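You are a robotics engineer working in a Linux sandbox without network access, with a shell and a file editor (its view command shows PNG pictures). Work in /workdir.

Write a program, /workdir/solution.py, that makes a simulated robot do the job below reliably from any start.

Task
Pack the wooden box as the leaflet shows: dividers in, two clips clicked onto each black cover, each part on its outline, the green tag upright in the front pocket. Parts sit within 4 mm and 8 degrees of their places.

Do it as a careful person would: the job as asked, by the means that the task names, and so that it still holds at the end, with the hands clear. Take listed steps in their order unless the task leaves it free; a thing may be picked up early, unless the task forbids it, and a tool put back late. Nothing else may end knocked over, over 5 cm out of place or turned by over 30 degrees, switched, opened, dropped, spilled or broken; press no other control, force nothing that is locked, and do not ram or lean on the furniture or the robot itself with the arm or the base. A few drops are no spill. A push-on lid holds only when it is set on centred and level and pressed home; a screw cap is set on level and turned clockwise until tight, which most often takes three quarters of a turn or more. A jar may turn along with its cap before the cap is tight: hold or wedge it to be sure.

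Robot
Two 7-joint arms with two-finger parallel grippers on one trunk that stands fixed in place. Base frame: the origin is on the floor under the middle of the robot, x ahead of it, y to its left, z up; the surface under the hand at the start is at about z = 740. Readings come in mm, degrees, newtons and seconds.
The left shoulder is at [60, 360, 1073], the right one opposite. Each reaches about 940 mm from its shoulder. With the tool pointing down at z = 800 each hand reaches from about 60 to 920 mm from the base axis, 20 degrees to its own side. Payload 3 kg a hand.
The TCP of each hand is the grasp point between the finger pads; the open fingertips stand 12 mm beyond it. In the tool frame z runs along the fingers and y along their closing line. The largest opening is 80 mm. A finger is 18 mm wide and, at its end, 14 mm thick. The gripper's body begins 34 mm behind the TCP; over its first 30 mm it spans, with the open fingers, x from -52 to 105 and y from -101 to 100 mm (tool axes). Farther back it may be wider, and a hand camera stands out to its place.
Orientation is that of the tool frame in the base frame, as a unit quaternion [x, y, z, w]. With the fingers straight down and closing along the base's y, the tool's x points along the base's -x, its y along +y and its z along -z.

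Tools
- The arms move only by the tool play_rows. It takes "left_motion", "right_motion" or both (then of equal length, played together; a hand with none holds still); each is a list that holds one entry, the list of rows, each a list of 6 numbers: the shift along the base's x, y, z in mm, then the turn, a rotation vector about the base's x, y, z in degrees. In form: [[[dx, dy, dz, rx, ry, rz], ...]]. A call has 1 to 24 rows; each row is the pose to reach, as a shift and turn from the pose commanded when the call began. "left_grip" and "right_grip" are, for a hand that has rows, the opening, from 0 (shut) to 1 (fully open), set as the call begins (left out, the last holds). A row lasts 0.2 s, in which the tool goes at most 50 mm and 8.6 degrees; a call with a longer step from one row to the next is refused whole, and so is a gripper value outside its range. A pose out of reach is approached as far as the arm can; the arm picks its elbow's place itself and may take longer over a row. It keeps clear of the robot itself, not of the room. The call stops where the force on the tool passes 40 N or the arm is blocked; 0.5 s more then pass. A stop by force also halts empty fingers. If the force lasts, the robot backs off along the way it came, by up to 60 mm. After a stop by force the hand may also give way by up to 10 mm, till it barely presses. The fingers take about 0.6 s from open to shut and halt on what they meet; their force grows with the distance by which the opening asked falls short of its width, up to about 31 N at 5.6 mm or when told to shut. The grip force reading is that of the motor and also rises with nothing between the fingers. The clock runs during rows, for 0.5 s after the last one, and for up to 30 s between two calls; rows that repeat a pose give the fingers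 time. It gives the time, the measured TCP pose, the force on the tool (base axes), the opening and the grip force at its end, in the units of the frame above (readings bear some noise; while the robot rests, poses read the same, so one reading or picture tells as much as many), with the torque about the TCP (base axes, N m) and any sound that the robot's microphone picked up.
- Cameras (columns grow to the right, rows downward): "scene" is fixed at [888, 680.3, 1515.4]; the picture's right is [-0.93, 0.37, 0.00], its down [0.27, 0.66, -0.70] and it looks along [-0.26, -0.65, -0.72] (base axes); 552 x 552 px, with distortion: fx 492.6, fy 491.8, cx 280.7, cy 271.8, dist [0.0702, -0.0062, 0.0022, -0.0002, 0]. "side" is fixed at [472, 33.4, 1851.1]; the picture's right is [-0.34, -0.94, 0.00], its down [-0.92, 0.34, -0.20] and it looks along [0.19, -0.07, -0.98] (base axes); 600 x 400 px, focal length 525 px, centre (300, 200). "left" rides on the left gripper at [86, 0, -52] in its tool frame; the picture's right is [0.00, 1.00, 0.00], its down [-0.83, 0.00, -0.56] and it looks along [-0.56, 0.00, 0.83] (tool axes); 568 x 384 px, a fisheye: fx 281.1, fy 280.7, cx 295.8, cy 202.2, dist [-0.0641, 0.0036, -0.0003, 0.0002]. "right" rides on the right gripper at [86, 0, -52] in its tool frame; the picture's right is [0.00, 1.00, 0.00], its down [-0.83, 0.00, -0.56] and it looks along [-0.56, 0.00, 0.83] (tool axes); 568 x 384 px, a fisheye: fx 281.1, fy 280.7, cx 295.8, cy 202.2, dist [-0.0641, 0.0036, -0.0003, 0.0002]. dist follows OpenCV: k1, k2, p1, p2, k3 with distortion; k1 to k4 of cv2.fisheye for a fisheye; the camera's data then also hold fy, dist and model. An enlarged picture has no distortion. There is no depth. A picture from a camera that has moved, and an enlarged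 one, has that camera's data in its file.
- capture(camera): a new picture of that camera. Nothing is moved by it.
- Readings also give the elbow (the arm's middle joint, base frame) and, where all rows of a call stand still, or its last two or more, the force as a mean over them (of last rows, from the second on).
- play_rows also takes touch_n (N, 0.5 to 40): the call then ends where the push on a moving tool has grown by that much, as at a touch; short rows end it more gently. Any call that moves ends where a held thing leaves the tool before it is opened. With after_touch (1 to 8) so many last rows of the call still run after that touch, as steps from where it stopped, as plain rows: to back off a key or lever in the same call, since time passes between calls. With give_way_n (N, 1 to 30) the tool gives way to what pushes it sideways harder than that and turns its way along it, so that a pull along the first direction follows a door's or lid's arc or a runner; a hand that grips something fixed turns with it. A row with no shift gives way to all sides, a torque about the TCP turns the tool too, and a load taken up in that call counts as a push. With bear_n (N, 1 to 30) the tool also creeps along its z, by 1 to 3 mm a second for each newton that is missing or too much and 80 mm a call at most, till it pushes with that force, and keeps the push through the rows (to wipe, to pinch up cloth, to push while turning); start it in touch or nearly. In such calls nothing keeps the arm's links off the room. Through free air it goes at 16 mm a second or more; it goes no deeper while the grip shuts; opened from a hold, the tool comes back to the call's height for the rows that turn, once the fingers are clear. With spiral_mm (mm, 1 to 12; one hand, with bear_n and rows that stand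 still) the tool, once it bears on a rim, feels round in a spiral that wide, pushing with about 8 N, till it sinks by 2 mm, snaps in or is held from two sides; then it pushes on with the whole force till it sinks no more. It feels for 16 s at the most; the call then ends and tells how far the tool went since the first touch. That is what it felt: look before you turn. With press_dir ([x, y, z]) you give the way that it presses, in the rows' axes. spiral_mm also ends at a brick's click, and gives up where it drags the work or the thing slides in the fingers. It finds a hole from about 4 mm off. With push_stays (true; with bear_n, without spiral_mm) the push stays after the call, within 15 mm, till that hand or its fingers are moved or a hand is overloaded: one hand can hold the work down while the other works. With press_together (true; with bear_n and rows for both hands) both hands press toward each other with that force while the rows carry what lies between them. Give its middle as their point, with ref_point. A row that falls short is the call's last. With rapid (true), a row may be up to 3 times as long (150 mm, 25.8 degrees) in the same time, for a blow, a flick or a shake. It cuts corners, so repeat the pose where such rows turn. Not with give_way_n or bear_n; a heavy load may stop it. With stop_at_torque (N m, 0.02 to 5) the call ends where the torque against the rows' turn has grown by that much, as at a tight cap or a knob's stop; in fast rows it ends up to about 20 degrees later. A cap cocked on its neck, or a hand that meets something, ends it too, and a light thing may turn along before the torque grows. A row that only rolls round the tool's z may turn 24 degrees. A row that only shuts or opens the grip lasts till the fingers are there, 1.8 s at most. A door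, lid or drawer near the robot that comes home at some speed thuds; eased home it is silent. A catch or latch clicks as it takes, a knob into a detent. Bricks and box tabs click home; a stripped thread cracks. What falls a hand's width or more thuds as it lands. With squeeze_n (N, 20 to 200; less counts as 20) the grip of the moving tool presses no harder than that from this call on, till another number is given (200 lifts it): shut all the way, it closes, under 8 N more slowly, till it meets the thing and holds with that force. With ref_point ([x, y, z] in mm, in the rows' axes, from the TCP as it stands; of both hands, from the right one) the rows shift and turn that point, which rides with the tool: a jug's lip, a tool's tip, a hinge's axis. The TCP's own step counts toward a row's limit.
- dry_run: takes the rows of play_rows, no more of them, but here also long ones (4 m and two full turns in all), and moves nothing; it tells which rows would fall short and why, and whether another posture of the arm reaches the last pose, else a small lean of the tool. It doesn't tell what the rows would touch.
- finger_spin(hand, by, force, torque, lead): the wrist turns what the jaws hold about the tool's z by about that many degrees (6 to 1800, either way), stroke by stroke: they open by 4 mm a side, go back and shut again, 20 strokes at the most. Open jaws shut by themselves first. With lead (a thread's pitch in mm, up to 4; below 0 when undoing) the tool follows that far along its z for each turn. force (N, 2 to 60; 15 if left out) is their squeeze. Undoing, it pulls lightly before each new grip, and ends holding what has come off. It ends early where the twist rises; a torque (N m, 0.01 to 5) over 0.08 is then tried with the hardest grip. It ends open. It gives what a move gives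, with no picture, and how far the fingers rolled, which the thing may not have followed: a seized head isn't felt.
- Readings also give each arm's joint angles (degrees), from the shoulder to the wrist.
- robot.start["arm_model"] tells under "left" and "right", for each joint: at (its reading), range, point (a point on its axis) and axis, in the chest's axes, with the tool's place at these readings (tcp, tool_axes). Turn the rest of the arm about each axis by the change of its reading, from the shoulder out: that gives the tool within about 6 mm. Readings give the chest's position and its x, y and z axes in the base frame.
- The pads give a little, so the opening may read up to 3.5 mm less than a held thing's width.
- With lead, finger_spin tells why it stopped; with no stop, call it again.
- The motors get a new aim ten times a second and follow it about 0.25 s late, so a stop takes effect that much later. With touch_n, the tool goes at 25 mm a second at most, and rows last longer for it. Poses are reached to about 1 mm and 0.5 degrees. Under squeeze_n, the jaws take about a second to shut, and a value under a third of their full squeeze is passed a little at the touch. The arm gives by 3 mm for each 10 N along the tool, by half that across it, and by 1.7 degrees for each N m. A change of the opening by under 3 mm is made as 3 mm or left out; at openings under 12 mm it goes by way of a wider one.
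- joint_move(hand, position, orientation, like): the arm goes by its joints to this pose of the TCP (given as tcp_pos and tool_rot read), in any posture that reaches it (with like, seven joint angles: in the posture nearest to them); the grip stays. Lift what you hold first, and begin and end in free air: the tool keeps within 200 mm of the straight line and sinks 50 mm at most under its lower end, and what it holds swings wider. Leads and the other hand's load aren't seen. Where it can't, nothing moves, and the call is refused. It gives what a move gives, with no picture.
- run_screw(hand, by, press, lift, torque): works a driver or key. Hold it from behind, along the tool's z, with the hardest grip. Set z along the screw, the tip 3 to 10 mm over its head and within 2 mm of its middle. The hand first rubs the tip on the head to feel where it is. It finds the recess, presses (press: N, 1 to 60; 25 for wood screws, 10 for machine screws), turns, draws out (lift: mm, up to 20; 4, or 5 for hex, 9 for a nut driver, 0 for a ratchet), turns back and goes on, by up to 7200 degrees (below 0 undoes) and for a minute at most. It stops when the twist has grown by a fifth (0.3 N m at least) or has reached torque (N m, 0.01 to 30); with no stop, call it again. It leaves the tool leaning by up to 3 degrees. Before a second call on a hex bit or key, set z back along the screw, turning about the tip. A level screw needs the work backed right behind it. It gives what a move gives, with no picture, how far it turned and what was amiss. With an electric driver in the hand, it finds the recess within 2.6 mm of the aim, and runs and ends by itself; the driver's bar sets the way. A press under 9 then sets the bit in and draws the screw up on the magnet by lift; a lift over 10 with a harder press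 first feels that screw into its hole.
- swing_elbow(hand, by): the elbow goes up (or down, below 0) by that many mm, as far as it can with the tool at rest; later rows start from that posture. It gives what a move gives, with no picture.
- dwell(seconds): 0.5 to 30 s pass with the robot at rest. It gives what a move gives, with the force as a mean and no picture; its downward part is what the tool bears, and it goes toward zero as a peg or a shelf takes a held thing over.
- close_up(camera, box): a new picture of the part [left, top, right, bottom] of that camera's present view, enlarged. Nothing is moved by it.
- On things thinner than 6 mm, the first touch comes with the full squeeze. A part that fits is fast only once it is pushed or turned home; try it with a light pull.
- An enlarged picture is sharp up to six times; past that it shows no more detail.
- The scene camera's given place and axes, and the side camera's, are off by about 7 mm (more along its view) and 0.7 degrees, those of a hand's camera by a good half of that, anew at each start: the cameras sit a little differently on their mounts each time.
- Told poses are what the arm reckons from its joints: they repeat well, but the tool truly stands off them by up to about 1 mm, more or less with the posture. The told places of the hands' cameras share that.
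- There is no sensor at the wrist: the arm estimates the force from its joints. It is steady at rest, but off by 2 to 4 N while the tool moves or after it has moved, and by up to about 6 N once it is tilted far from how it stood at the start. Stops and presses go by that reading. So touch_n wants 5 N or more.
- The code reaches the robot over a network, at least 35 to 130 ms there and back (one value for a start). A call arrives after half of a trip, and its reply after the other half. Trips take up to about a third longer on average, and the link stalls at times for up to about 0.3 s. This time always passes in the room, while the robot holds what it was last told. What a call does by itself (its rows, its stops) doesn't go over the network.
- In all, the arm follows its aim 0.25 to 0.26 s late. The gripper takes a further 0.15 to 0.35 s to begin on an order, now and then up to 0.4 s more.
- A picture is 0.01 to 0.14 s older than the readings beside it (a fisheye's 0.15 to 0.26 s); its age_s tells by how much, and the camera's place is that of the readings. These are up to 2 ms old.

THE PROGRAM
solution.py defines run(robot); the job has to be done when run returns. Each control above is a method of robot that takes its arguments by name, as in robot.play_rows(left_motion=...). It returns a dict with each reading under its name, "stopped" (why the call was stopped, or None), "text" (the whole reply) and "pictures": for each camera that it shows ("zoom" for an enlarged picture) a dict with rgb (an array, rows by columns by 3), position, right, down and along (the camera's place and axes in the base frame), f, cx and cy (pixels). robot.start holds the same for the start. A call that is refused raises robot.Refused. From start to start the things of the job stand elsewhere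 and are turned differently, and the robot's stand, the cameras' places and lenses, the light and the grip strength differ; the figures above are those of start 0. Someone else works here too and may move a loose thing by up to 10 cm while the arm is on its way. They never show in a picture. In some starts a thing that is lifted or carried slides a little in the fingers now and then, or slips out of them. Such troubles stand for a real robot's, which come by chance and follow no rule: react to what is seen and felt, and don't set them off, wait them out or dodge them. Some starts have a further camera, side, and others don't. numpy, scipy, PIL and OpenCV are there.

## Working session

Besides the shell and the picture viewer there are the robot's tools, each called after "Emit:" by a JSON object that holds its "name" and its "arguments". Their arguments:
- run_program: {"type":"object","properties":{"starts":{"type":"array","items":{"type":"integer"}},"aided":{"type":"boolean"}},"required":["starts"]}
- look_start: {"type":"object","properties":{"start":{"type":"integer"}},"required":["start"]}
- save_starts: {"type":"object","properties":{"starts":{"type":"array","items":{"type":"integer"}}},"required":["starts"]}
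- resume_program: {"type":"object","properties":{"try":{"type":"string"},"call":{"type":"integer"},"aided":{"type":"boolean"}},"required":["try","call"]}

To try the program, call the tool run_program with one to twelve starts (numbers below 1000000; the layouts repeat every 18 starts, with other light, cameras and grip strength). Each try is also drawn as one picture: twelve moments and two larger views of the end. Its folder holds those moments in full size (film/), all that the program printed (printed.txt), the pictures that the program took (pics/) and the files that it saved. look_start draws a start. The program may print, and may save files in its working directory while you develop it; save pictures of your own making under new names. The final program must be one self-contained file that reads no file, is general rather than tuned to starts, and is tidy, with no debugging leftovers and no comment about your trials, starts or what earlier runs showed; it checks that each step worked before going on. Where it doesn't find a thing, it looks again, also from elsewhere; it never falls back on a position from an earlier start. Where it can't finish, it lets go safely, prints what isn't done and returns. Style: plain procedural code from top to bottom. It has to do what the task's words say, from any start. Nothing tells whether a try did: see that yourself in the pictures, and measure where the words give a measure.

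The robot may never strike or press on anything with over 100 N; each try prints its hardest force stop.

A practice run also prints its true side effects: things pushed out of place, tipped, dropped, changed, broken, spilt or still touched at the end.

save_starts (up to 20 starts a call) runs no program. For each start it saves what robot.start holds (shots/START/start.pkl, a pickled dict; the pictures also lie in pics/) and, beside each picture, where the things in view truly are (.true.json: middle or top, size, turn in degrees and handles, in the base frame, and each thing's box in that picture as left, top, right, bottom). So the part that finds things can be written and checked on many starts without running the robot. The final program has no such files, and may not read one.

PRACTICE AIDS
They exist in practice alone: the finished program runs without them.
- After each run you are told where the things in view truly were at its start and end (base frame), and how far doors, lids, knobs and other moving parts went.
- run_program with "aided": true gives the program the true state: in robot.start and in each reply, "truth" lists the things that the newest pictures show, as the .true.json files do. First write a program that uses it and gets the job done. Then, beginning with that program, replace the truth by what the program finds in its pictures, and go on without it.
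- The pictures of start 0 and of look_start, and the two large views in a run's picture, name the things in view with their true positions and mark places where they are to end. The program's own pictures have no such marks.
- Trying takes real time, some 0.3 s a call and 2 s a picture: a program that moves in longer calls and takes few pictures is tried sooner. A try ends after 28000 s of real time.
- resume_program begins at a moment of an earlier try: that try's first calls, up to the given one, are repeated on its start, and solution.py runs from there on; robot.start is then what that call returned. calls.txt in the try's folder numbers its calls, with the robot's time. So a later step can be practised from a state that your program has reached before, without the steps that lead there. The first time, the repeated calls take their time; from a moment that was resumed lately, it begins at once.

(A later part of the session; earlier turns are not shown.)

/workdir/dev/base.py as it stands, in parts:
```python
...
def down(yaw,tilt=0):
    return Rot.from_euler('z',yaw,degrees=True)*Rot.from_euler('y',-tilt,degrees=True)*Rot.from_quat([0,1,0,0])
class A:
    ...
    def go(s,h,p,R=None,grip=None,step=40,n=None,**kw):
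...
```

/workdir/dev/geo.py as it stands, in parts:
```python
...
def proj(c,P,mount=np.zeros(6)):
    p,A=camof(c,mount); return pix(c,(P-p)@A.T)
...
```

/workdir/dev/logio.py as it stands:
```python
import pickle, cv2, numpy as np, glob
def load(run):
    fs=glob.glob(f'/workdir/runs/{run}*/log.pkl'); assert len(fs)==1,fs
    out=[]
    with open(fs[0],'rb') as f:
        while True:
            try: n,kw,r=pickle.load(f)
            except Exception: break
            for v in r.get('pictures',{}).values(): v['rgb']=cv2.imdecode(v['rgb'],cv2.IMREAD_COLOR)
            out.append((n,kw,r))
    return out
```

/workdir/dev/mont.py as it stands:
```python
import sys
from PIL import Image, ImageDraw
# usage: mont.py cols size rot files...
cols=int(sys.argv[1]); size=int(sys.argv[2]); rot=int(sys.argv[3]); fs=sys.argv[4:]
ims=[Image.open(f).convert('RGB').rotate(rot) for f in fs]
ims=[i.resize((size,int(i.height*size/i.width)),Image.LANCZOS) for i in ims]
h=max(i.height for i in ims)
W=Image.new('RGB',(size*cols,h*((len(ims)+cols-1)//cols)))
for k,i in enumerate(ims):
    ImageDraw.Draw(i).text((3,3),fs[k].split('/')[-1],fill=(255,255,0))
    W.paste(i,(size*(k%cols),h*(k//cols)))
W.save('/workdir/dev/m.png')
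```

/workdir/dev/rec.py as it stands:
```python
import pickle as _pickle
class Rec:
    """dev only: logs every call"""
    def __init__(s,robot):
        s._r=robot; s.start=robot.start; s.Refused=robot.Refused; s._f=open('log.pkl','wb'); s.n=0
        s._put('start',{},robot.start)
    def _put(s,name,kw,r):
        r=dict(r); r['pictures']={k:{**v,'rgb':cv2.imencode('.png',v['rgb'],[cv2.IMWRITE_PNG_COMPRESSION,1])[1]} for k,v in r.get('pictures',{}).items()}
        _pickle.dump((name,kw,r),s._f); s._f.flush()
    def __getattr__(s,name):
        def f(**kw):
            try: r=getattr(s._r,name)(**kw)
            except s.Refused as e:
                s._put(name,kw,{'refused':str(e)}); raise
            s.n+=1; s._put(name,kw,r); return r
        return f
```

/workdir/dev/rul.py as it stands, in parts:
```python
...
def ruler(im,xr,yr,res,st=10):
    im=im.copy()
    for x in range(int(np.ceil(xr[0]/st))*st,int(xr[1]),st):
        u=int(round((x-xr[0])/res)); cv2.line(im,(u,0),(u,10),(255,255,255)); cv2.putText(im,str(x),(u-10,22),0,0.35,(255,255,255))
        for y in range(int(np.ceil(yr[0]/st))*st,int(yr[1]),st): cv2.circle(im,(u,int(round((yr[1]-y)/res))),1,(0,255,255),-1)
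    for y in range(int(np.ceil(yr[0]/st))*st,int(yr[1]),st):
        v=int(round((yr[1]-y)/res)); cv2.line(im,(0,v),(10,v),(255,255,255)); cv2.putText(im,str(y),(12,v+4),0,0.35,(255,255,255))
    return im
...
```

View /workdir/dev/m.png

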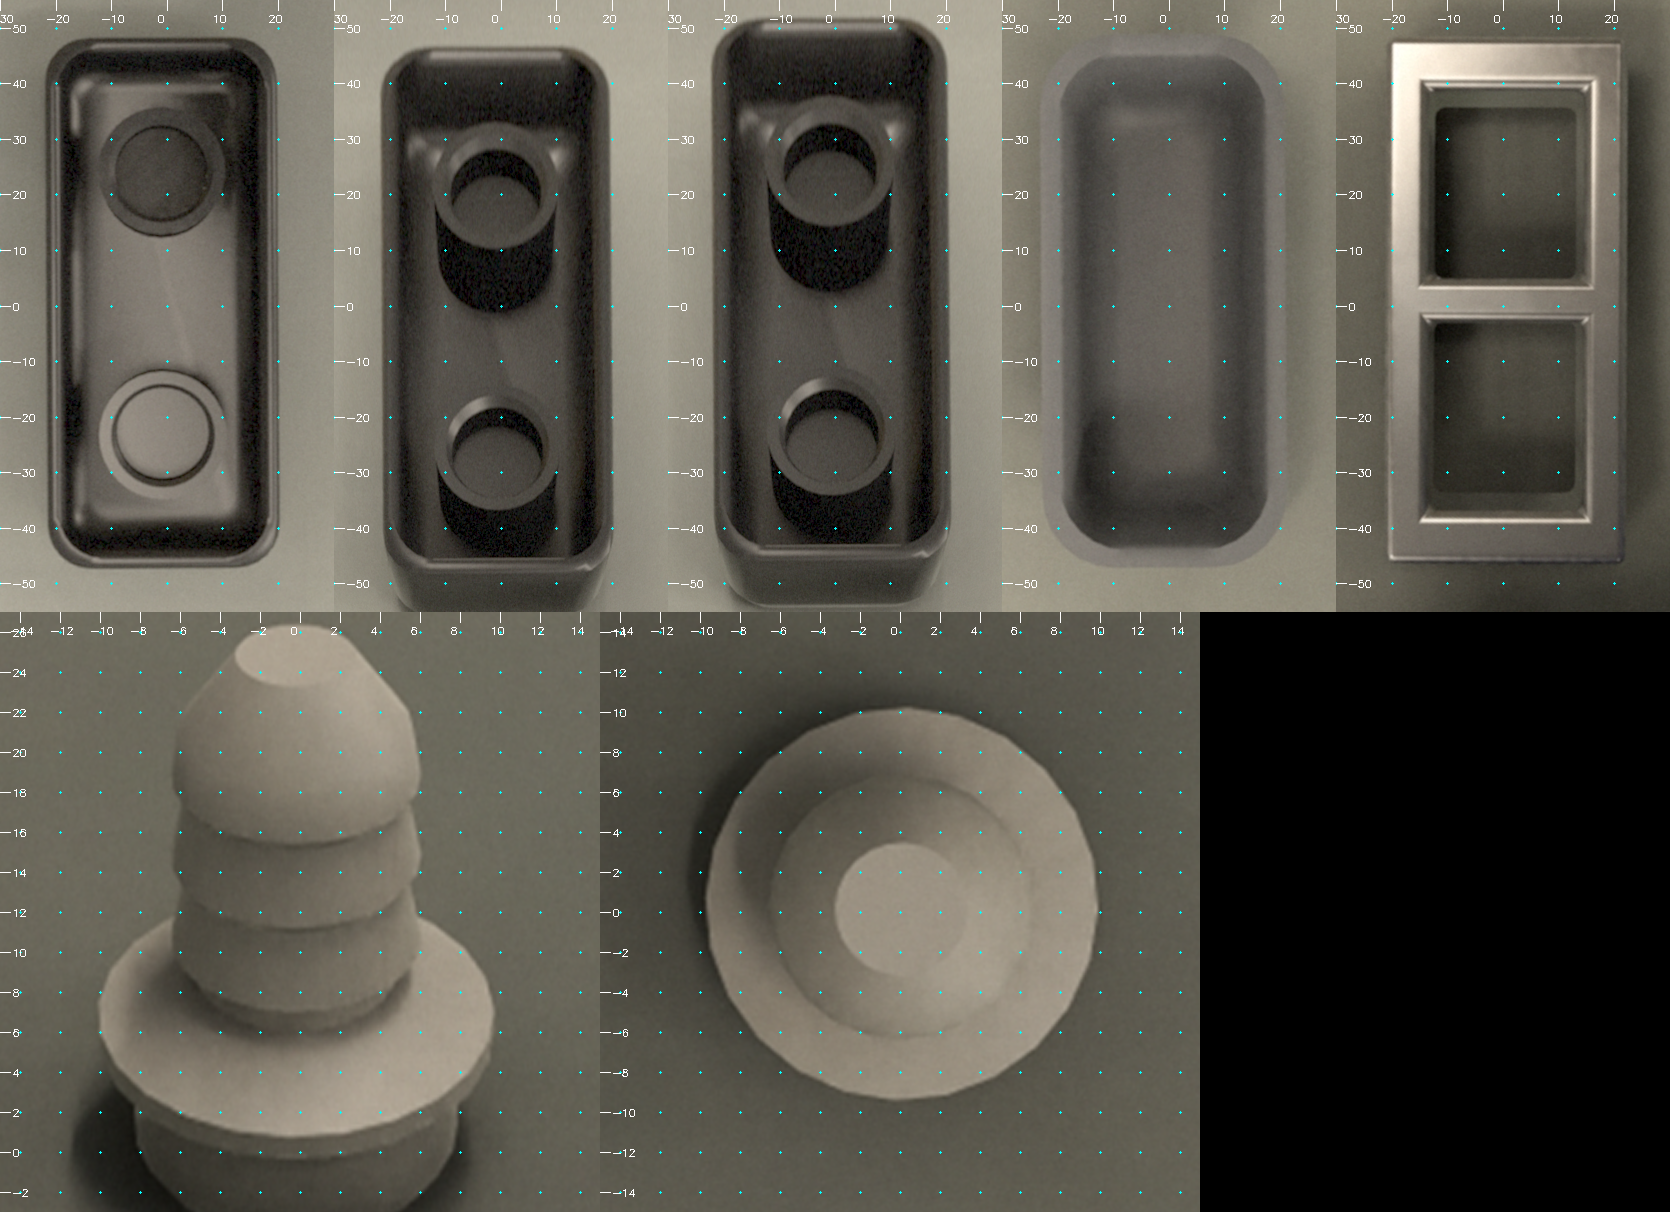

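```bash
cd /workdir
cat dev/base.py dev/rec.py > solution.py; cat >> solution.py <<'E'
def run(robot):
    robot=Rec(robot); a=A(robot)
    c=robot.start['pictures']['scene']; P=np.array([400,330,1030.]); d=P-c['position']; yaw=np.degrees(np.arctan2(d[1],d[0]))
    for dy,g in((0,0.525),(90,0.525),(0,0)):
        a.go('left',P,down(yaw+dy),grip=g); a.go('left',P,n=5)
        u,v=proj(c,P+[0,0,30])[0]; robot.close_up(camera='scene',box=[int(u-100),int(v-100),int(u+100),int(v+100)])
    a.go('left',[420,230,780],down(0))
    r=a.go('left',[420,230,745],n=10,touch_n=6); print(r['text'])
    print(a.go('left',[420,230,800])['text'])
E
```

```text
(no output)
```

Emit:
{"name": "run_program", "arguments": {"starts": [6]}}

```text
start 6: the program ran to its end; ended at 19 s after 12 calls; force stops 1, the hardest at 40 N; side effects: none; picture: runs/007_start6/film.png
truly, at the start (base frame, mm): wooden set box middle [730.0, 60.0, 769.0], turned -96.0 degrees; long divider middle [745.0, 280.0, 769.0], turned 0.0 degrees; short divider middle [745.0, 370.0, 769.0], turned 0.0 degrees; short divider middle [745.0, 325.0, 769.0], turned 0.0 degrees; black trim cover middle [654.0, -228.0, 747.0], turned -82.0 degrees; grey pull cup middle [496.0, 28.0, 755.0], turned -4.0 degrees; silver switch bezel middle [535.0, -245.0, 748.0], turned 133.0 degrees; black trim cover middle [824.0, -169.0, 747.0], turned -100.0 degrees; grey pull cup middle [768.0, -303.0, 755.0], turned -135.0 degrees; silver switch bezel middle [815.0, -403.0, 748.0], turned 104.0 degrees; green lot tag middle [835.0, 455.0, 778.0], turned -90.0 degrees; white cover clip middle [599.0, 344.0, 752.0], turned -3.0 degrees; white cover clip middle [526.0, 399.0, 752.0], turned -106.0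 degrees; white cover clip middle [706.0, 487.0, 752.0], turned -108.0 degrees; white cover clip middle [754.0, 460.0, 752.0], turned -84.0 degrees; blue stock tote middle [720.0, -550.0, 777.0], turned -90.0 degrees
truly, at the end (base frame, mm): wooden set box middle [730.0, 60.0, 769.0], turned -96.0 degrees; long divider middle [745.0, 280.0, 769.0], turned 0.0 degrees; short divider middle [745.0, 370.0, 769.0], turned 0.0 degrees; short divider middle [745.0, 325.0, 769.0], turned 0.0 degrees; black trim cover middle [654.0, -228.0, 747.0], turned -82.0 degrees; grey pull cup middle [496.0, 28.0, 755.0], turned -4.0 degrees; silver switch bezel middle [535.0, -245.0, 748.0], turned 133.0 degrees; black trim cover middle [824.0, -169.0, 747.0], turned -100.0 degrees; grey pull cup middle [768.0, -303.0, 755.0], turned -135.0 degrees; silver switch bezel middle [815.0, -403.0, 748.0], turned 104.0 degrees; green lot tag middle [835.0, 455.0, 778.0], turned -90.0 degrees; white cover clip middle [599.0, 344.0, 752.0], turned -3.0 degrees; white cover clip middle [526.0, 399.0, 752.0], turned -106.0 degrees; white cover clip middle [706.0, 487.0, 752.0], turned -108.0 degrees; white cover clip middle [754.0, 460.0, 752.0], turned -84.0 degrees; blue stock tote middle [720.0, -550.0, 777.0], turned -90.0 degrees
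STOP stopped in row 10 (left hand): the force on the tool passed its limit at 40 N (the readings are from after the stop); the commanded pose is now the measured one
clock: 17.8
left_tcp_pos: [420.6, 229.8, 752.7]
left_tool_rot: [-0.001, 1.0, -0.001, 0.001]
left_contact_force: [-1.2, -2.5, 1.3]
left_torque: [0.25, -0.18, -0.07]
left_width: 0.0
left_gripper_force: 0.1
left_joint angles: [16.7, 21.1, 1.4, 155.6, -7.5, 3.1, 25.6]
left_elbow: [242.1, 303.0, 1338.1]
right_tcp_pos: [548.2, -247.5, 1020.5]
right_tool_rot: [-0.002, 1.0, 0.0, 0.0]
right_contact_force: [-0.7, 0.5, 0.0]
right_torque: [-0.04, -0.23, -0.18]
right_width: 79.9
right_gripper_force: 0.1
right_joint angles: [7.6, -4.5, 5.3, 131.8, 0.5, 52.7, 12.4]
right_elbow: [115.0, -344.9, 1394.9]
left joints allow a turn about the tool's z of: [280.0, -150.0]
chest position: [0.1, -0.1, 1072.9]
chest axes: [[1.0, 0.0, -0.0001], [0.0, 1.0, 0.0], [0.0001, 0.0, 1.0]]
stops so far: 1, the hardest at 40 N
stopped in row 10 (left hand): the force on the tool passed its limit at 40 N (the readings are from after the stop); the commanded pose is now the measured one
clock: 18.8
left_tcp_pos: [419.4, 230.1, 799.3]
left_tool_rot: [-0.001, 1.0, -0.001, 0.002]
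left_contact_force: [-1.3, -2.1, 2.2]
left_torque: [0.18, -0.11, -0.18]
left_width: 0.0
left_gripper_force: 0.0
left_joint angles: [13.4, 10.9, 5.2, 158.3, -5.0, 10.6, 23.6]
left_elbow: [195.1, 320.0, 1367.9]
right_tcp_pos: [548.3, -247.5, 1020.4]
right_tool_rot: [-0.002, 1.0, 0.0, 0.0]
right_contact_force: [-0.4, 0.5, -0.2]
right_torque: [-0.05, 0.14, -0.1]
right_width: 79.9
right_gripper_force: 0.0
right_joint angles: [7.6, -4.5, 5.3, 131.8, 0.5, 52.7, 12.4]
right_elbow: [114.9, -345.1, 1394.2]
left joints allow a turn about the tool's z of: [280.0, -150.0]
chest position: [0.2, -0.1, 1072.9]
chest axes: [[1.0, 0.0, -0.0002], [0.0, 1.0, 0.0], [0.0002, 0.0, 1.0]]
stops so far: 1, the hardest at 40 N
```

```bash
cd /workdir; cat > dev/t.py <<'E'
from rul import *
L=load('007_start6'); ims=[]
for n,kw,r in L:
    if n=='play_rows': last=r
    if n=='close_up':
        c=r['pictures']['zoom']; R=Rot.from_quat(last['left_tool_rot']); p=np.array(last['left_tcp_pos']); k=len(ims)
        xr=(-110,110);zr=(-25,110);res=0.25
        X,Z=np.meshgrid(np.arange(*xr,res),np.arange(zr[1],zr[0],-res))
        Q=np.stack([X,X*0,-Z],-1) if k==1 else np.stack([X*0,X,-Z],-1)
        uv=proj(c,Q@R.as_matrix().T+p).astype(np.float32)
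        ims.append(ruler(cv2.remap(c['rgb'],uv[...,0],uv[...,1],cv2.INTER_CUBIC),xr,zr,res,10))
cv2.imwrite('dev/m.png',np.vstack([np.hstack(ims[:2]),np.hstack([ims[2],ims[2]*0])])[:,:,::-1])
E
python3 dev/t.py
```

```text
(no output)
```

View /workdir/dev/m.png

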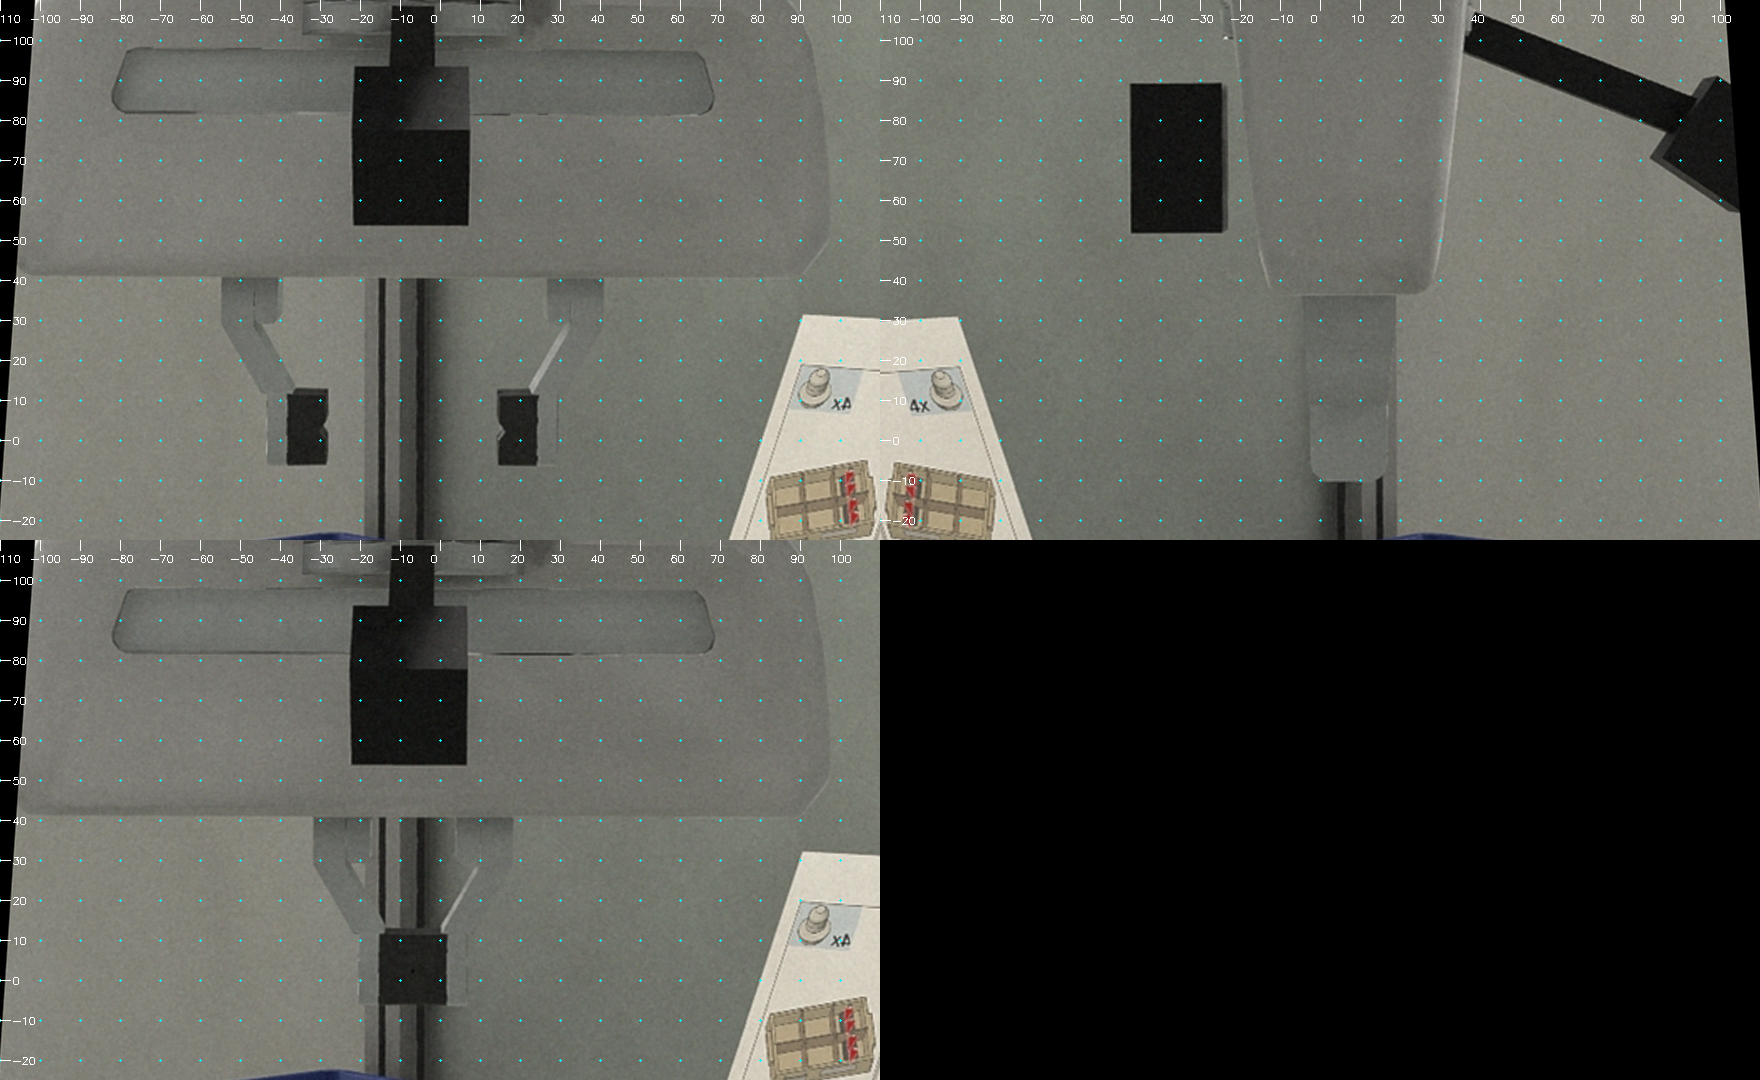

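```bash
cd /workdir
cat > dev/t.py <<'E'
import json,glob,numpy as np
S={'L':np.array([60,360.]),'R':np.array([60,-360.])}
for s in range(18):
    seen={}
    for f in sorted(glob.glob(f'shots/{s}/pics/*.true.json')):
        for t in json.load(open(f))['things']: seen[(t['name'],tuple(t['centre']))]=t
    T=list(seen.values()); g=lambda n:[t for t in T if n in t['name']]
    b=g('box')[0]; a=np.radians(b['yaw']); R=np.array([[np.cos(a),-np.sin(a)],[np.sin(a),np.cos(a)]]); c=np.array(b['centre'][:2])+R@[0,4.5]
    d=lambda p,h:int(np.linalg.norm(np.array(p[:2])-S[h]))
    lr=lambda ps:f"{max(d(p,'L') for p in ps)}/{max(d(p,'R') for p in ps)}"
    B=lambda *ps:[c+R@p for p in ps]
    print(s,int(b['yaw']),'rack',lr([t['centre'] for t in g('divider')]),'slots',lr(B((48,0),(-48,0))),'sock',[(d(p,'L'),d(p,'R')) for p in B((-96,79),(-96,-79))],'clips',[(d(t['centre'],'L'),d(t['centre'],'R')) for t in g('clip')],'tag',lr([g('tag')[0]['centre']]),'pocket',lr(B((85,-122))),'cov',lr(B((-96,55),(-96,-55))),'cup',lr(B((0,55),(0,-55))),'bez',lr(B((96,55),(96,-55))),'parts',[(t['name'].split()[-1][:3],d(t['centre'],'R')) for t in g('trim')+g('cup')+g('bezel') if not 400<d(t['centre'],'R')<790])
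E
python3 dev/t.py
```

```text
0 -93 rack 648/930 slots 774/768 sock [(788, 860), (640, 735)] clips [(419, 766), (591, 994), (605, 960), (668, 1011)] tag 726/1053 pocket 692/594 cov 765/841 cup 801/790 bez 845/748 parts [('cup', 812)]
1 -28 rack 648/930 slots 697/696 sock [(553, 709), (564, 560)] clips [(406, 767), (476, 880), (606, 965), (650, 1024)] tag 726/1053 pocket 750/618 cov 559/686 cup 654/722 bez 749/768 parts []
2 176 rack 648/930 slots 715/763 sock [(791, 760), (736, 849)] clips [(407, 811), (502, 906), (545, 947), (614, 992)] tag 726/1053 pocket 550/750 cov 781/834 cup 694/760 bez 611/692 parts [('bez', 831)]
3 87 rack 708/930 slots 804/764 sock [(766, 627), (897, 774)] clips [(641, 992), (489, 872), (599, 938), (685, 974)] tag 775/1054 pocket 859/888 cov 876/751 cup 830/789 bez 792/836 parts [('cup', 872)]
4 -13 rack 637/1005 slots 677/773 sock [(524, 756), (558, 621)] clips [(472, 880), (493, 930), (596, 1072), (674, 1089)] tag 739/1128 pocket 743/713 cov 550/735 cup 642/786 bez 735/846 parts [('bez', 817)]
5 -96 rack 637/1005 slots 687/792 sock [(725, 883), (570, 775)] clips [(494, 984), (460, 910), (559, 1018), (591, 1068)] tag 739/1128 pocket 592/612 cov 702/865 cup 723/801 bez 756/744 parts []
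6 -96 rack 689/1001 slots 754/824 sock [(792, 916), (637, 800)] clips [(539, 886), (467, 890), (658, 1065), (701, 1074)] tag 780/1124 pocket 659/645 cov 768/897 cup 790/838 bez 823/786 parts []
7 -94 rack 648/930 slots 778/758 sock [(792, 850), (643, 724)] clips [(377, 805), (504, 931), (490, 847), (571, 970)] tag 726/1053 pocket 696/583 cov 769/830 cup 805/779 bez 849/737 parts []
8 -16 rack 675/860 slots 771/683 sock [(609, 640), (673, 522)] clips [(416, 733), (496, 841), (522, 811), (807, 968)] tag 727/983 pocket 853/645 cov 661/621 cup 747/685 bez 835/755 parts [('cup', 376), ('bez', 848)]
9 -95 rack 675/860 slots 811/710 sock [(813, 803), (669, 672)] clips [(497, 825), (444, 748), (605, 882), (654, 912)] tag 727/983 pocket 737/540 cov 791/782 cup 833/736 bez 883/701 parts []
10 -89 rack 660/894 slots 799/758 sock [(798, 850), (656, 715)] clips [(528, 917), (567, 896), (493, 824), (792, 989)] tag 725/1018 pocket 727/590 cov 776/829 cup 819/786 bez 871/754 parts [('cup', 826), ('bez', 395)]
11 -179 rack 675/860 slots 694/647 sock [(780, 658), (692, 728)] clips [(543, 890), (465, 790), (498, 771), (669, 948)] tag 727/983 pocket 515/612 cov 765/716 cup 692/635 bez 625/559 parts []
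12 -87 rack 648/930 slots 712/716 sock [(707, 808), (566, 680)] clips [(365, 762), (420, 822), (629, 998), (540, 922)] tag 726/1053 pocket 645/544 cov 685/788 cup 730/740 bez 785/702 parts [('bez', 819)]
13 -97 rack 675/860 slots 778/693 sock [(785, 785), (639, 661)] clips [(518, 725), (599, 925), (518, 866), (587, 870)] tag 727/983 pocket 702/519 cov 763/766 cup 802/715 bez 850/673 parts [('bez', 390)]
14 -94 rack 637/1005 slots 697/797 sock [(731, 887), (576, 775)] clips [(473, 932), (473, 900), (650, 1083), (691, 1104)] tag 739/1128 pocket 606/617 cov 707/870 cup 732/808 bez 767/754 parts [('cup', 846)]
15 6 rack 675/860 slots 761/710 sock [(600, 614), (714, 549)] clips [(490, 762), (630, 935), (549, 876), (642, 912)] tag 727/983 pocket 869/715 cov 696/602 cup 761/687 bez 833/775 parts [('cup', 808)]
16 -97 rack 715/796 slots 868/649 sock [(856, 740), (720, 601)] clips [(409, 637), (544, 714), (591, 833), (688, 857)] tag 741/919 pocket 803/488 cov 835/719 cup 884/682 bez 941/657 parts [('bez', 385)]
17 -2 rack 715/796 slots 829/585 sock [(672, 478), (796, 429)] clips [(503, 664), (505, 728), (549, 763), (645, 845)] tag 741/919 pocket 942/605 cov 777/467 cup 836/556 bez 901/646 parts []
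```

```bash
cd /workdir
cat dev/base.py dev/rec.py > solution.py; cat >> solution.py <<'E'
BOX=np.array([714.9,-9,750]); BY=-92.65
def B(x,y,z=0): return BOX+Rot.from_euler('z',BY,degrees=True).apply([x,y,z])
def show(tag,r,h):
    extra=[l for l in r['text'].split('\n') if not l.startswith(('left_','right_','chest','clock','left joints','right joints'))]
    print(tag,r[h+'_tcp_pos'],'F',r[h+'_contact_force'],'w',r[h+'_width'],r[h+'_gripper_force'],extra if extra else '')
def pic(a,h): a.r.close_up(camera=h,box=[146,60,446,360])
def pick(a,h,p,R,w,zt=900,grip=0,**kw):
    a.go(h,[p[0],p[1],zt],R,grip=w/80); a.go(h,np.add(p,[0,0,30])); a.go(h,p,n=5); show('pre',a.go(h,p,n=1),h)
    show('grip',a.go(h,p,grip=grip,n=1,**kw),h); show('lift',a.go(h,[p[0],p[1],zt],n=8),h); pic(a,h)
def descend(a,h,p,z0,steps,dz,**kw):
    a.go(h,[p[0],p[1],z0]); a.go(h,[p[0],p[1],z0]); pic(a,h); z=z0
    for k in range(steps):
        z-=dz; r=a.go(h,[p[0],p[1],z],n=4,**kw); show('  dn %.1f'%z,r,h)
        if r['stopped'] or r[h+'_contact_force'][2]>12: break
def release(a,h,w,zt=900):
    p=a.cmd[h][0].copy(); show('open',a.go(h,p,grip=w/80,n=1),h); show('up',a.go(h,[p[0],p[1],zt],n=8),h)
def run(robot):
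    robot=Rec(robot); a=A(robot); h='left'
    a.go('right',[400,-450,1000])
    pick(a,h,[695,230,790],down(0),30)
    a.go(h,B(0,0,130),down(BY)); descend(a,h,B(0,0),850,11,5.2); release(a,h,20)
    for y,x in((275,-48),(320,48)):
        pick(a,h,[695-25,y,790],down(0),30)
        a.go(h,B(x,-25,130),down(BY+90)); descend(a,h,B(x,-25),850,11,5.2); release(a,h,20)
    a.go(h,B(0,-60,200)); pic(a,h); print(a.last['truth'][:4] if 'truth' in a.last else '')
E
```

```text
(no output)
```

Emit:
{"name": "run_program", "arguments": {"starts": [0]}}

```text
start 0: the program ran to its end; ended at 99 s after 75 calls; force stops 0; side effects: none; picture: runs/008_start0/film.png
truly, at the start (base frame, mm): wooden set box middle [710.0, -9.0, 769.0], turned -93.0 degrees; long divider middle [695.0, 230.0, 769.0], turned 0.0 degrees; short divider middle [695.0, 320.0, 769.0], turned 0.0 degrees; short divider middle [695.0, 275.0, 769.0], turned 0.0 degrees; black trim cover middle [482.0, -122.0, 747.0], turned -90.0 degrees; grey pull cup middle [470.0, -296.0, 755.0], turned -59.0 degrees; silver switch bezel middle [611.0, -426.0, 748.0], turned -13.0 degrees; black trim cover middle [715.0, -237.0, 747.0], turned -71.0 degrees; grey pull cup middle [871.0, -305.0, 755.0], turned 40.0 degrees; silver switch bezel middle [737.0, -361.0, 748.0], turned 96.0 degrees; green lot tag middle [785.0, 405.0, 778.0], turned -90.0 degrees; white cover clip middle [473.0, 286.0, 752.0], turned -77.0 degrees; white cover clip middle [645.0, 444.0, 752.0], turned -63.0 degrees; white cover clip middle [665.0, 386.0, 752.0], turned -92.0 degrees; white cover clip middle [727.0, 401.0, 752.0], turned 171.0 degrees
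truly, at the end (base frame, mm): wooden set box middle [710.0, -9.0, 769.0], turned -93.0 degrees; long divider middle [715.0, -9.0, 773.0], turned -93.0 degrees; short divider middle [713.0, -57.0, 773.0], turned -3.0 degrees; short divider middle [717.0, 39.0, 773.0], turned -3.0 degrees; black trim cover middle [482.0, -122.0, 747.0], turned -90.0 degrees; grey pull cup middle [470.0, -296.0, 755.0], turned -59.0 degrees; silver switch bezel middle [611.0, -426.0, 748.0], turned -13.0 degrees; black trim cover middle [715.0, -237.0, 747.0], turned -71.0 degrees; grey pull cup middle [871.0, -305.0, 755.0], turned 40.0 degrees; silver switch bezel middle [737.0, -361.0, 748.0], turned 96.0 degrees; green lot tag middle [785.0, 405.0, 778.0], turned -90.0 degrees; white cover clip middle [473.0, 286.0, 752.0], turned -77.0 degrees; white cover clip middle [645.0, 444.0, 752.0], turned -63.0 degrees; white cover clip middle [665.0, 386.0, 752.0], turned -92.0 degrees; white cover clip middle [727.0, 401.0, 752.0], turned 171.0 degrees; leaflet middle [1015.0, -23.0, 873.0], turned -93.0 degrees
6, -9.6, 823.9] F [0.7, -1.0, 1.7] w 3.3 30.9 
  dn 818.8 [715.0, -9.5, 818.9] F [0.8, -0.5, 1.7] w 3.3 31.2 
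  dn 813.6 [714.9, -9.5, 813.3] F [0.7, 0.1, 2.3] w 3.3 30.8 
  dn 808.4 [715.1, -9.5, 808.5] F [0.3, 0.0, 2.3] w 3.3 31.5 
  dn 803.2 [715.2, -9.2, 803.2] F [-0.2, 0.0, 2.3] w 3.3 30.7 
  dn 798.0 [714.5, -9.1, 798.1] F [-0.1, 0.5, 1.8] w 3.3 31.1 
  dn 792.8 [714.7, -9.2, 794.2] F [-0.5, 0.1, 5.6] w 3.3 31.2 
open [714.5, -9.1, 792.0] F [-0.5, 0.4, 1.7] w 20.2 0.1 
up [714.4, -8.7, 899.6] F [-0.2, -0.5, -0.7] w 20.2 0.1 
pre [670.2, 274.5, 789.8] F [-1.1, 0.4, 1.4] w 30.4 0.1 
grip [670.2, 274.5, 789.8] F [-0.9, 0.3, 1.4] w 3.3 31.2 
lift [669.9, 274.7, 900.2] F [-0.1, 0.2, 0.2] w 3.3 31.1 
  dn 844.8 [692.1, 39.8, 845.0] F [0.5, 0.5, 2.4] w 3.3 30.6 
  dn 839.6 [692.2, 39.8, 839.6] F [-0.5, -0.3, 2.2] w 3.3 30.6 
  dn 834.4 [691.9, 39.6, 834.5] F [-1.0, -0.5, 2.3] w 3.3 30.9 
  dn 829.2 [691.9, 39.7, 829.1] F [-0.6, 0.0, 1.8] w 3.3 31.4 
  dn 824.0 [692.0, 39.6, 823.4] F [-0.3, 0.3, 1.8] w 3.3 31.3 
  dn 818.8 [692.1, 39.6, 818.0] F [-0.1, 0.9, 2.1] w 3.3 31.0 
  dn 813.6 [692.1, 39.7, 813.0] F [0.5, 1.1, 2.1] w 3.3 31.3 
  dn 808.4 [692.2, 39.7, 807.9] F [0.6, 0.8, 1.8] w 3.3 31.6 
  dn 803.2 [692.1, 39.6, 803.2] F [0.5, 0.3, 2.0] w 3.3 30.4 
  dn 798.0 [692.0, 39.7, 798.5] F [0.4, 0.0, 1.8] w 3.3 31.4 
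  dn 792.8 [692.4, 39.7, 793.7] F [0.1, 1.0, 4.5] w 3.3 30.7 
open [692.3, 39.6, 792.6] F [0.9, 0.6, 1.9] w 20.2 0.1 
up [692.4, 40.0, 899.9] F [0.1, 0.4, 0.5] w 20.2 0.1 
pre [669.8, 319.7, 790.0] F [0.1, -0.5, 1.1] w 30.4 0.0 
grip [669.8, 319.7, 790.1] F [0.1, -0.4, 1.0] w 3.3 30.9 
lift [669.6, 319.8, 899.8] F [0.9, -0.3, 0.2] w 3.3 31.2 
  dn 844.8 [687.6, -55.9, 844.6] F [0.0, 0.7, 0.8] w 3.3 31.2 
  dn 839.6 [687.5, -55.8, 839.5] F [-0.8, 0.5, 1.2] w 3.3 30.9 
  dn 834.4 [687.5, -56.0, 834.2] F [-0.4, 0.6, 1.1] w 3.3 31.3 
  dn 829.2 [687.7, -56.1, 828.6] F [-0.5, 0.1, 1.4] w 3.3 30.8 
  dn 824.0 [687.6, -56.0, 824.1] F [0.1, 0.1, 1.4] w 3.3 31.0 
  dn 818.8 [687.7, -56.2, 818.7] F [-0.4, 0.6, 1.3] w 3.3 31.2 
  dn 813.6 [687.4, -56.0, 813.3] F [-0.4, 0.3, 0.8] w 3.3 31.4 
  dn 808.4 [687.6, -56.1, 808.2] F [-0.6, 0.0, 0.7] w 3.3 31.1 
  dn 803.2 [687.8, -56.0, 802.9] F [-0.9, 0.3, 0.7] w 3.3 30.8 
  dn 798.0 [687.8, -56.2, 797.8] F [-0.4, 0.1, 0.4] w 3.3 31.5 
  dn 792.8 [687.6, -56.2, 793.9] F [-0.3, 0.0, 2.2] w 3.3 30.3 
open [687.6, -56.2, 792.8] F [-0.1, -0.2, 0.2] w 20.2 0.1 
up [687.1, -56.0, 899.8] F [0.2, 0.1, -0.3] w 20.2 0.0
```

```bash
cd /workdir; python3 - <<'E'
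s=open('solution.py').read()
open('dev/exp_head.py','w').write(s[:s.index('def run(robot)')])
E
cat dev/exp_head.py > solution.py; cat >> solution.py <<'E'
def run(robot):
    robot=Rec(robot); a=A(robot); h='right'
    a.go('left',[450,400,1000],down(0))
    # outside grip
    pick(a,h,[482,-122,760],down(0),60)
    a.go(h,B(-96,-55,130),down(BY+90)); descend(a,h,B(-96,-55),790,9,2); 
    release(a,h,45)
    a.go(h,B(-96,-55,80),grip=1); pic(a,h)
    # inside grip, then relay by the table
    p=[715,-237,758]
    a.go(h,[715,-237,900],down(19),grip=0); a.go(h,[715,-237,790]); pic(a,h); show('in',a.go(h,p,n=8),h)
    show('spread',a.go(h,p,grip=0.25,n=5),h); show('lift',a.go(h,[715,-237,850],n=8),h); pic(a,h)
    a.go(h,[500,-50,850],down(0)); a.go(h,[500,-50,770]); show('set',a.go(h,[500,-50,758.5],n=6),h); release(a,h,0)
    a.go(h,[450,-400,1000]); h='left'
    a.go(h,[500,-50,900],down(0),grip=0); a.go(h,[500,-50,790]); pic(a,h); show('in',a.go(h,[500,-50,758],n=8),h)
    show('spread',a.go(h,[500,-50,758],grip=0.25,n=5),h); show('lift',a.go(h,[500,-50,880],n=8),h); pic(a,h)
    a.go(h,B(-96,55,130),down(BY+90)); descend(a,h,B(-96,55),776,4,2); release(a,h,0)
    a.go(h,B(-96,0,100),grip=1); pic(a,h)
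E
```

```text
(no output)
```

Emit:
{"name": "resume_program", "arguments": {"try": "008_start0", "call": 75}}

```text
start 0: the program ran to its end; ended at 192 s after 57 calls; force stops 0; side effects: none; picture: runs/009_start0/film.png
truly, at the start (base frame, mm): wooden set box middle [710.0, -9.0, 769.0], turned -93.0 degrees; long divider middle [695.0, 230.0, 769.0], turned 0.0 degrees; short divider middle [695.0, 320.0, 769.0], turned 0.0 degrees; short divider middle [695.0, 275.0, 769.0], turned 0.0 degrees; black trim cover middle [482.0, -122.0, 747.0], turned -90.0 degrees; grey pull cup middle [470.0, -296.0, 755.0], turned -59.0 degrees; silver switch bezel middle [611.0, -426.0, 748.0], turned -13.0 degrees; black trim cover middle [715.0, -237.0, 747.0], turned -71.0 degrees; grey pull cup middle [871.0, -305.0, 755.0], turned 40.0 degrees; silver switch bezel middle [737.0, -361.0, 748.0], turned 96.0 degrees; green lot tag middle [785.0, 405.0, 778.0], turned -90.0 degrees; white cover clip middle [473.0, 286.0, 752.0], turned -77.0 degrees; white cover clip middle [645.0, 444.0, 752.0], turned -63.0 degrees; white cover clip middle [665.0, 386.0, 752.0], turned -92.0 degrees; white cover clip middle [727.0, 401.0, 752.0], turned 171.0 degrees
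truly, at the end (base frame, mm): wooden set box middle [710.0, -7.0, 769.0], turned -93.0 degrees; long divider middle [714.0, -7.0, 773.0], turned -93.0 degrees; short divider middle [712.0, -55.0, 773.0], turned -3.0 degrees; short divider middle [717.0, 41.0, 773.0], turned -3.0 degrees; black trim cover middle [663.0, 88.0, 757.0], turned -93.0 degrees; grey pull cup middle [470.0, -296.0, 755.0], turned -59.0 degrees; silver switch bezel middle [611.0, -426.0, 748.0], turned -13.0 degrees; black trim cover middle [774.0, 85.0, 757.0], turned -93.0 degrees; grey pull cup middle [871.0, -305.0, 755.0], turned 40.0 degrees; silver switch bezel middle [737.0, -361.0, 748.0], turned 96.0 degrees; green lot tag middle [785.0, 405.0, 778.0], turned -90.0 degrees; white cover clip middle [473.0, 286.0, 752.0], turned -77.0 degrees; white cover clip middle [645.0, 444.0, 752.0], turned -63.0 degrees; white cover clip middle [665.0, 386.0, 752.0], turned -92.0 degrees; white cover clip middle [727.0, 401.0, 752.0], turned 171.0 degrees; leaflet middle [1015.0, -23.0, 873.0], turned -93.0 degrees
pre [482.0, -122.5, 760.5] F [0.7, -1.3, -0.2] w 60.1 0.0 
grip [482.1, -122.5, 760.4] F [0.7, -1.4, -0.2] w 41.1 31.4 
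lift [481.9, -122.5, 900.3] F [-0.7, -1.0, -1.4] w 41.1 31.0 
  dn 788.0 [664.3, 88.5, 788.7] F [-0.5, -2.3, -0.5] w 41.1 31.3 
  dn 786.0 [664.0, 88.7, 785.9] F [0.9, -1.5, -0.6] w 41.1 31.0 
  dn 784.0 [664.0, 88.5, 783.4] F [0.8, -3.3, -0.6] w 41.1 31.2 
  dn 782.0 [664.0, 88.5, 782.7] F [-0.4, -3.0, -1.5] w 41.1 30.5 
  dn 780.0 [664.0, 88.5, 780.4] F [-1.7, -1.9, -1.0] w 41.1 30.6 
  dn 778.0 [663.8, 88.7, 778.2] F [-1.3, -1.5, -0.9] w 41.1 31.1 
  dn 776.0 [664.2, 88.8, 776.3] F [-0.1, -1.6, -0.2] w 41.1 30.7 
  dn 774.0 [664.0, 88.4, 774.0] F [-0.3, -2.8, -1.2] w 41.1 30.7 
  dn 772.0 [664.6, 88.9, 773.6] F [-2.3, -3.0, 1.9] w 41.1 31.1 
open [664.6, 88.7, 773.5] F [-2.1, -2.7, 1.8] w 41.6 0.1 
up [664.4, 88.4, 900.4] F [0.1, -1.9, -1.3] w 45.1 0.0 
in [715.8, -237.0, 762.3] F [-3.3, -1.7, 6.6] w 0.0 23.7 
spread [715.9, -237.2, 762.2] F [0.0, -1.1, -0.4] w 10.6 0.0 
lift [714.9, -237.9, 849.7] F [-0.3, -1.6, -2.3] w 10.6 0.2 
set [501.0, -50.4, 762.1] F [0.5, -0.8, 5.2] w 10.6 0.0 
open [500.0, -50.9, 758.8] F [1.2, -1.6, -1.1] w 0.0 24.1 
up [500.2, -50.6, 900.2] F [0.5, -1.8, 0.4] w 0.0 24.3 
in [500.6, -49.3, 758.1] F [1.6, 0.5, 1.7] w 0.0 22.0 
spread [500.6, -49.3, 758.3] F [1.5, 0.5, 1.8] w 10.6 0.1 
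lift [500.8, -50.0, 880.2] F [-0.1, 0.2, -0.8] w 10.6 0.0 
  dn 774.0 [774.7, 85.1, 773.7] F [-0.3, 0.0, 0.9] w 10.6 0.0 
  dn 772.0 [774.6, 85.0, 772.4] F [0.2, 0.1, 1.0] w 10.6 0.0 
  dn 770.0 [774.6, 84.7, 770.2] F [0.4, 0.0, 1.3] w 10.6 0.1 
  dn 768.0 [774.5, 84.6, 768.4] F [0.1, 0.2, 1.6] w 10.6 0.1 
open [774.5, 84.6, 768.4] F [0.2, 0.1, 1.5] w 0.0 24.0 
up [774.7, 84.5, 899.8] F [-0.1, 0.5, 0.2] w 0.0 23.9
```

```bash
cd /workdir; python3 dev/mont.py 4 450 180 $(ls runs/009_start0/pics/*zoom.png | head -12) $(ls runs/008_start0/pics/*zoom.png | sed -n '2p;4p;7p')
```

```text
(no output)
```

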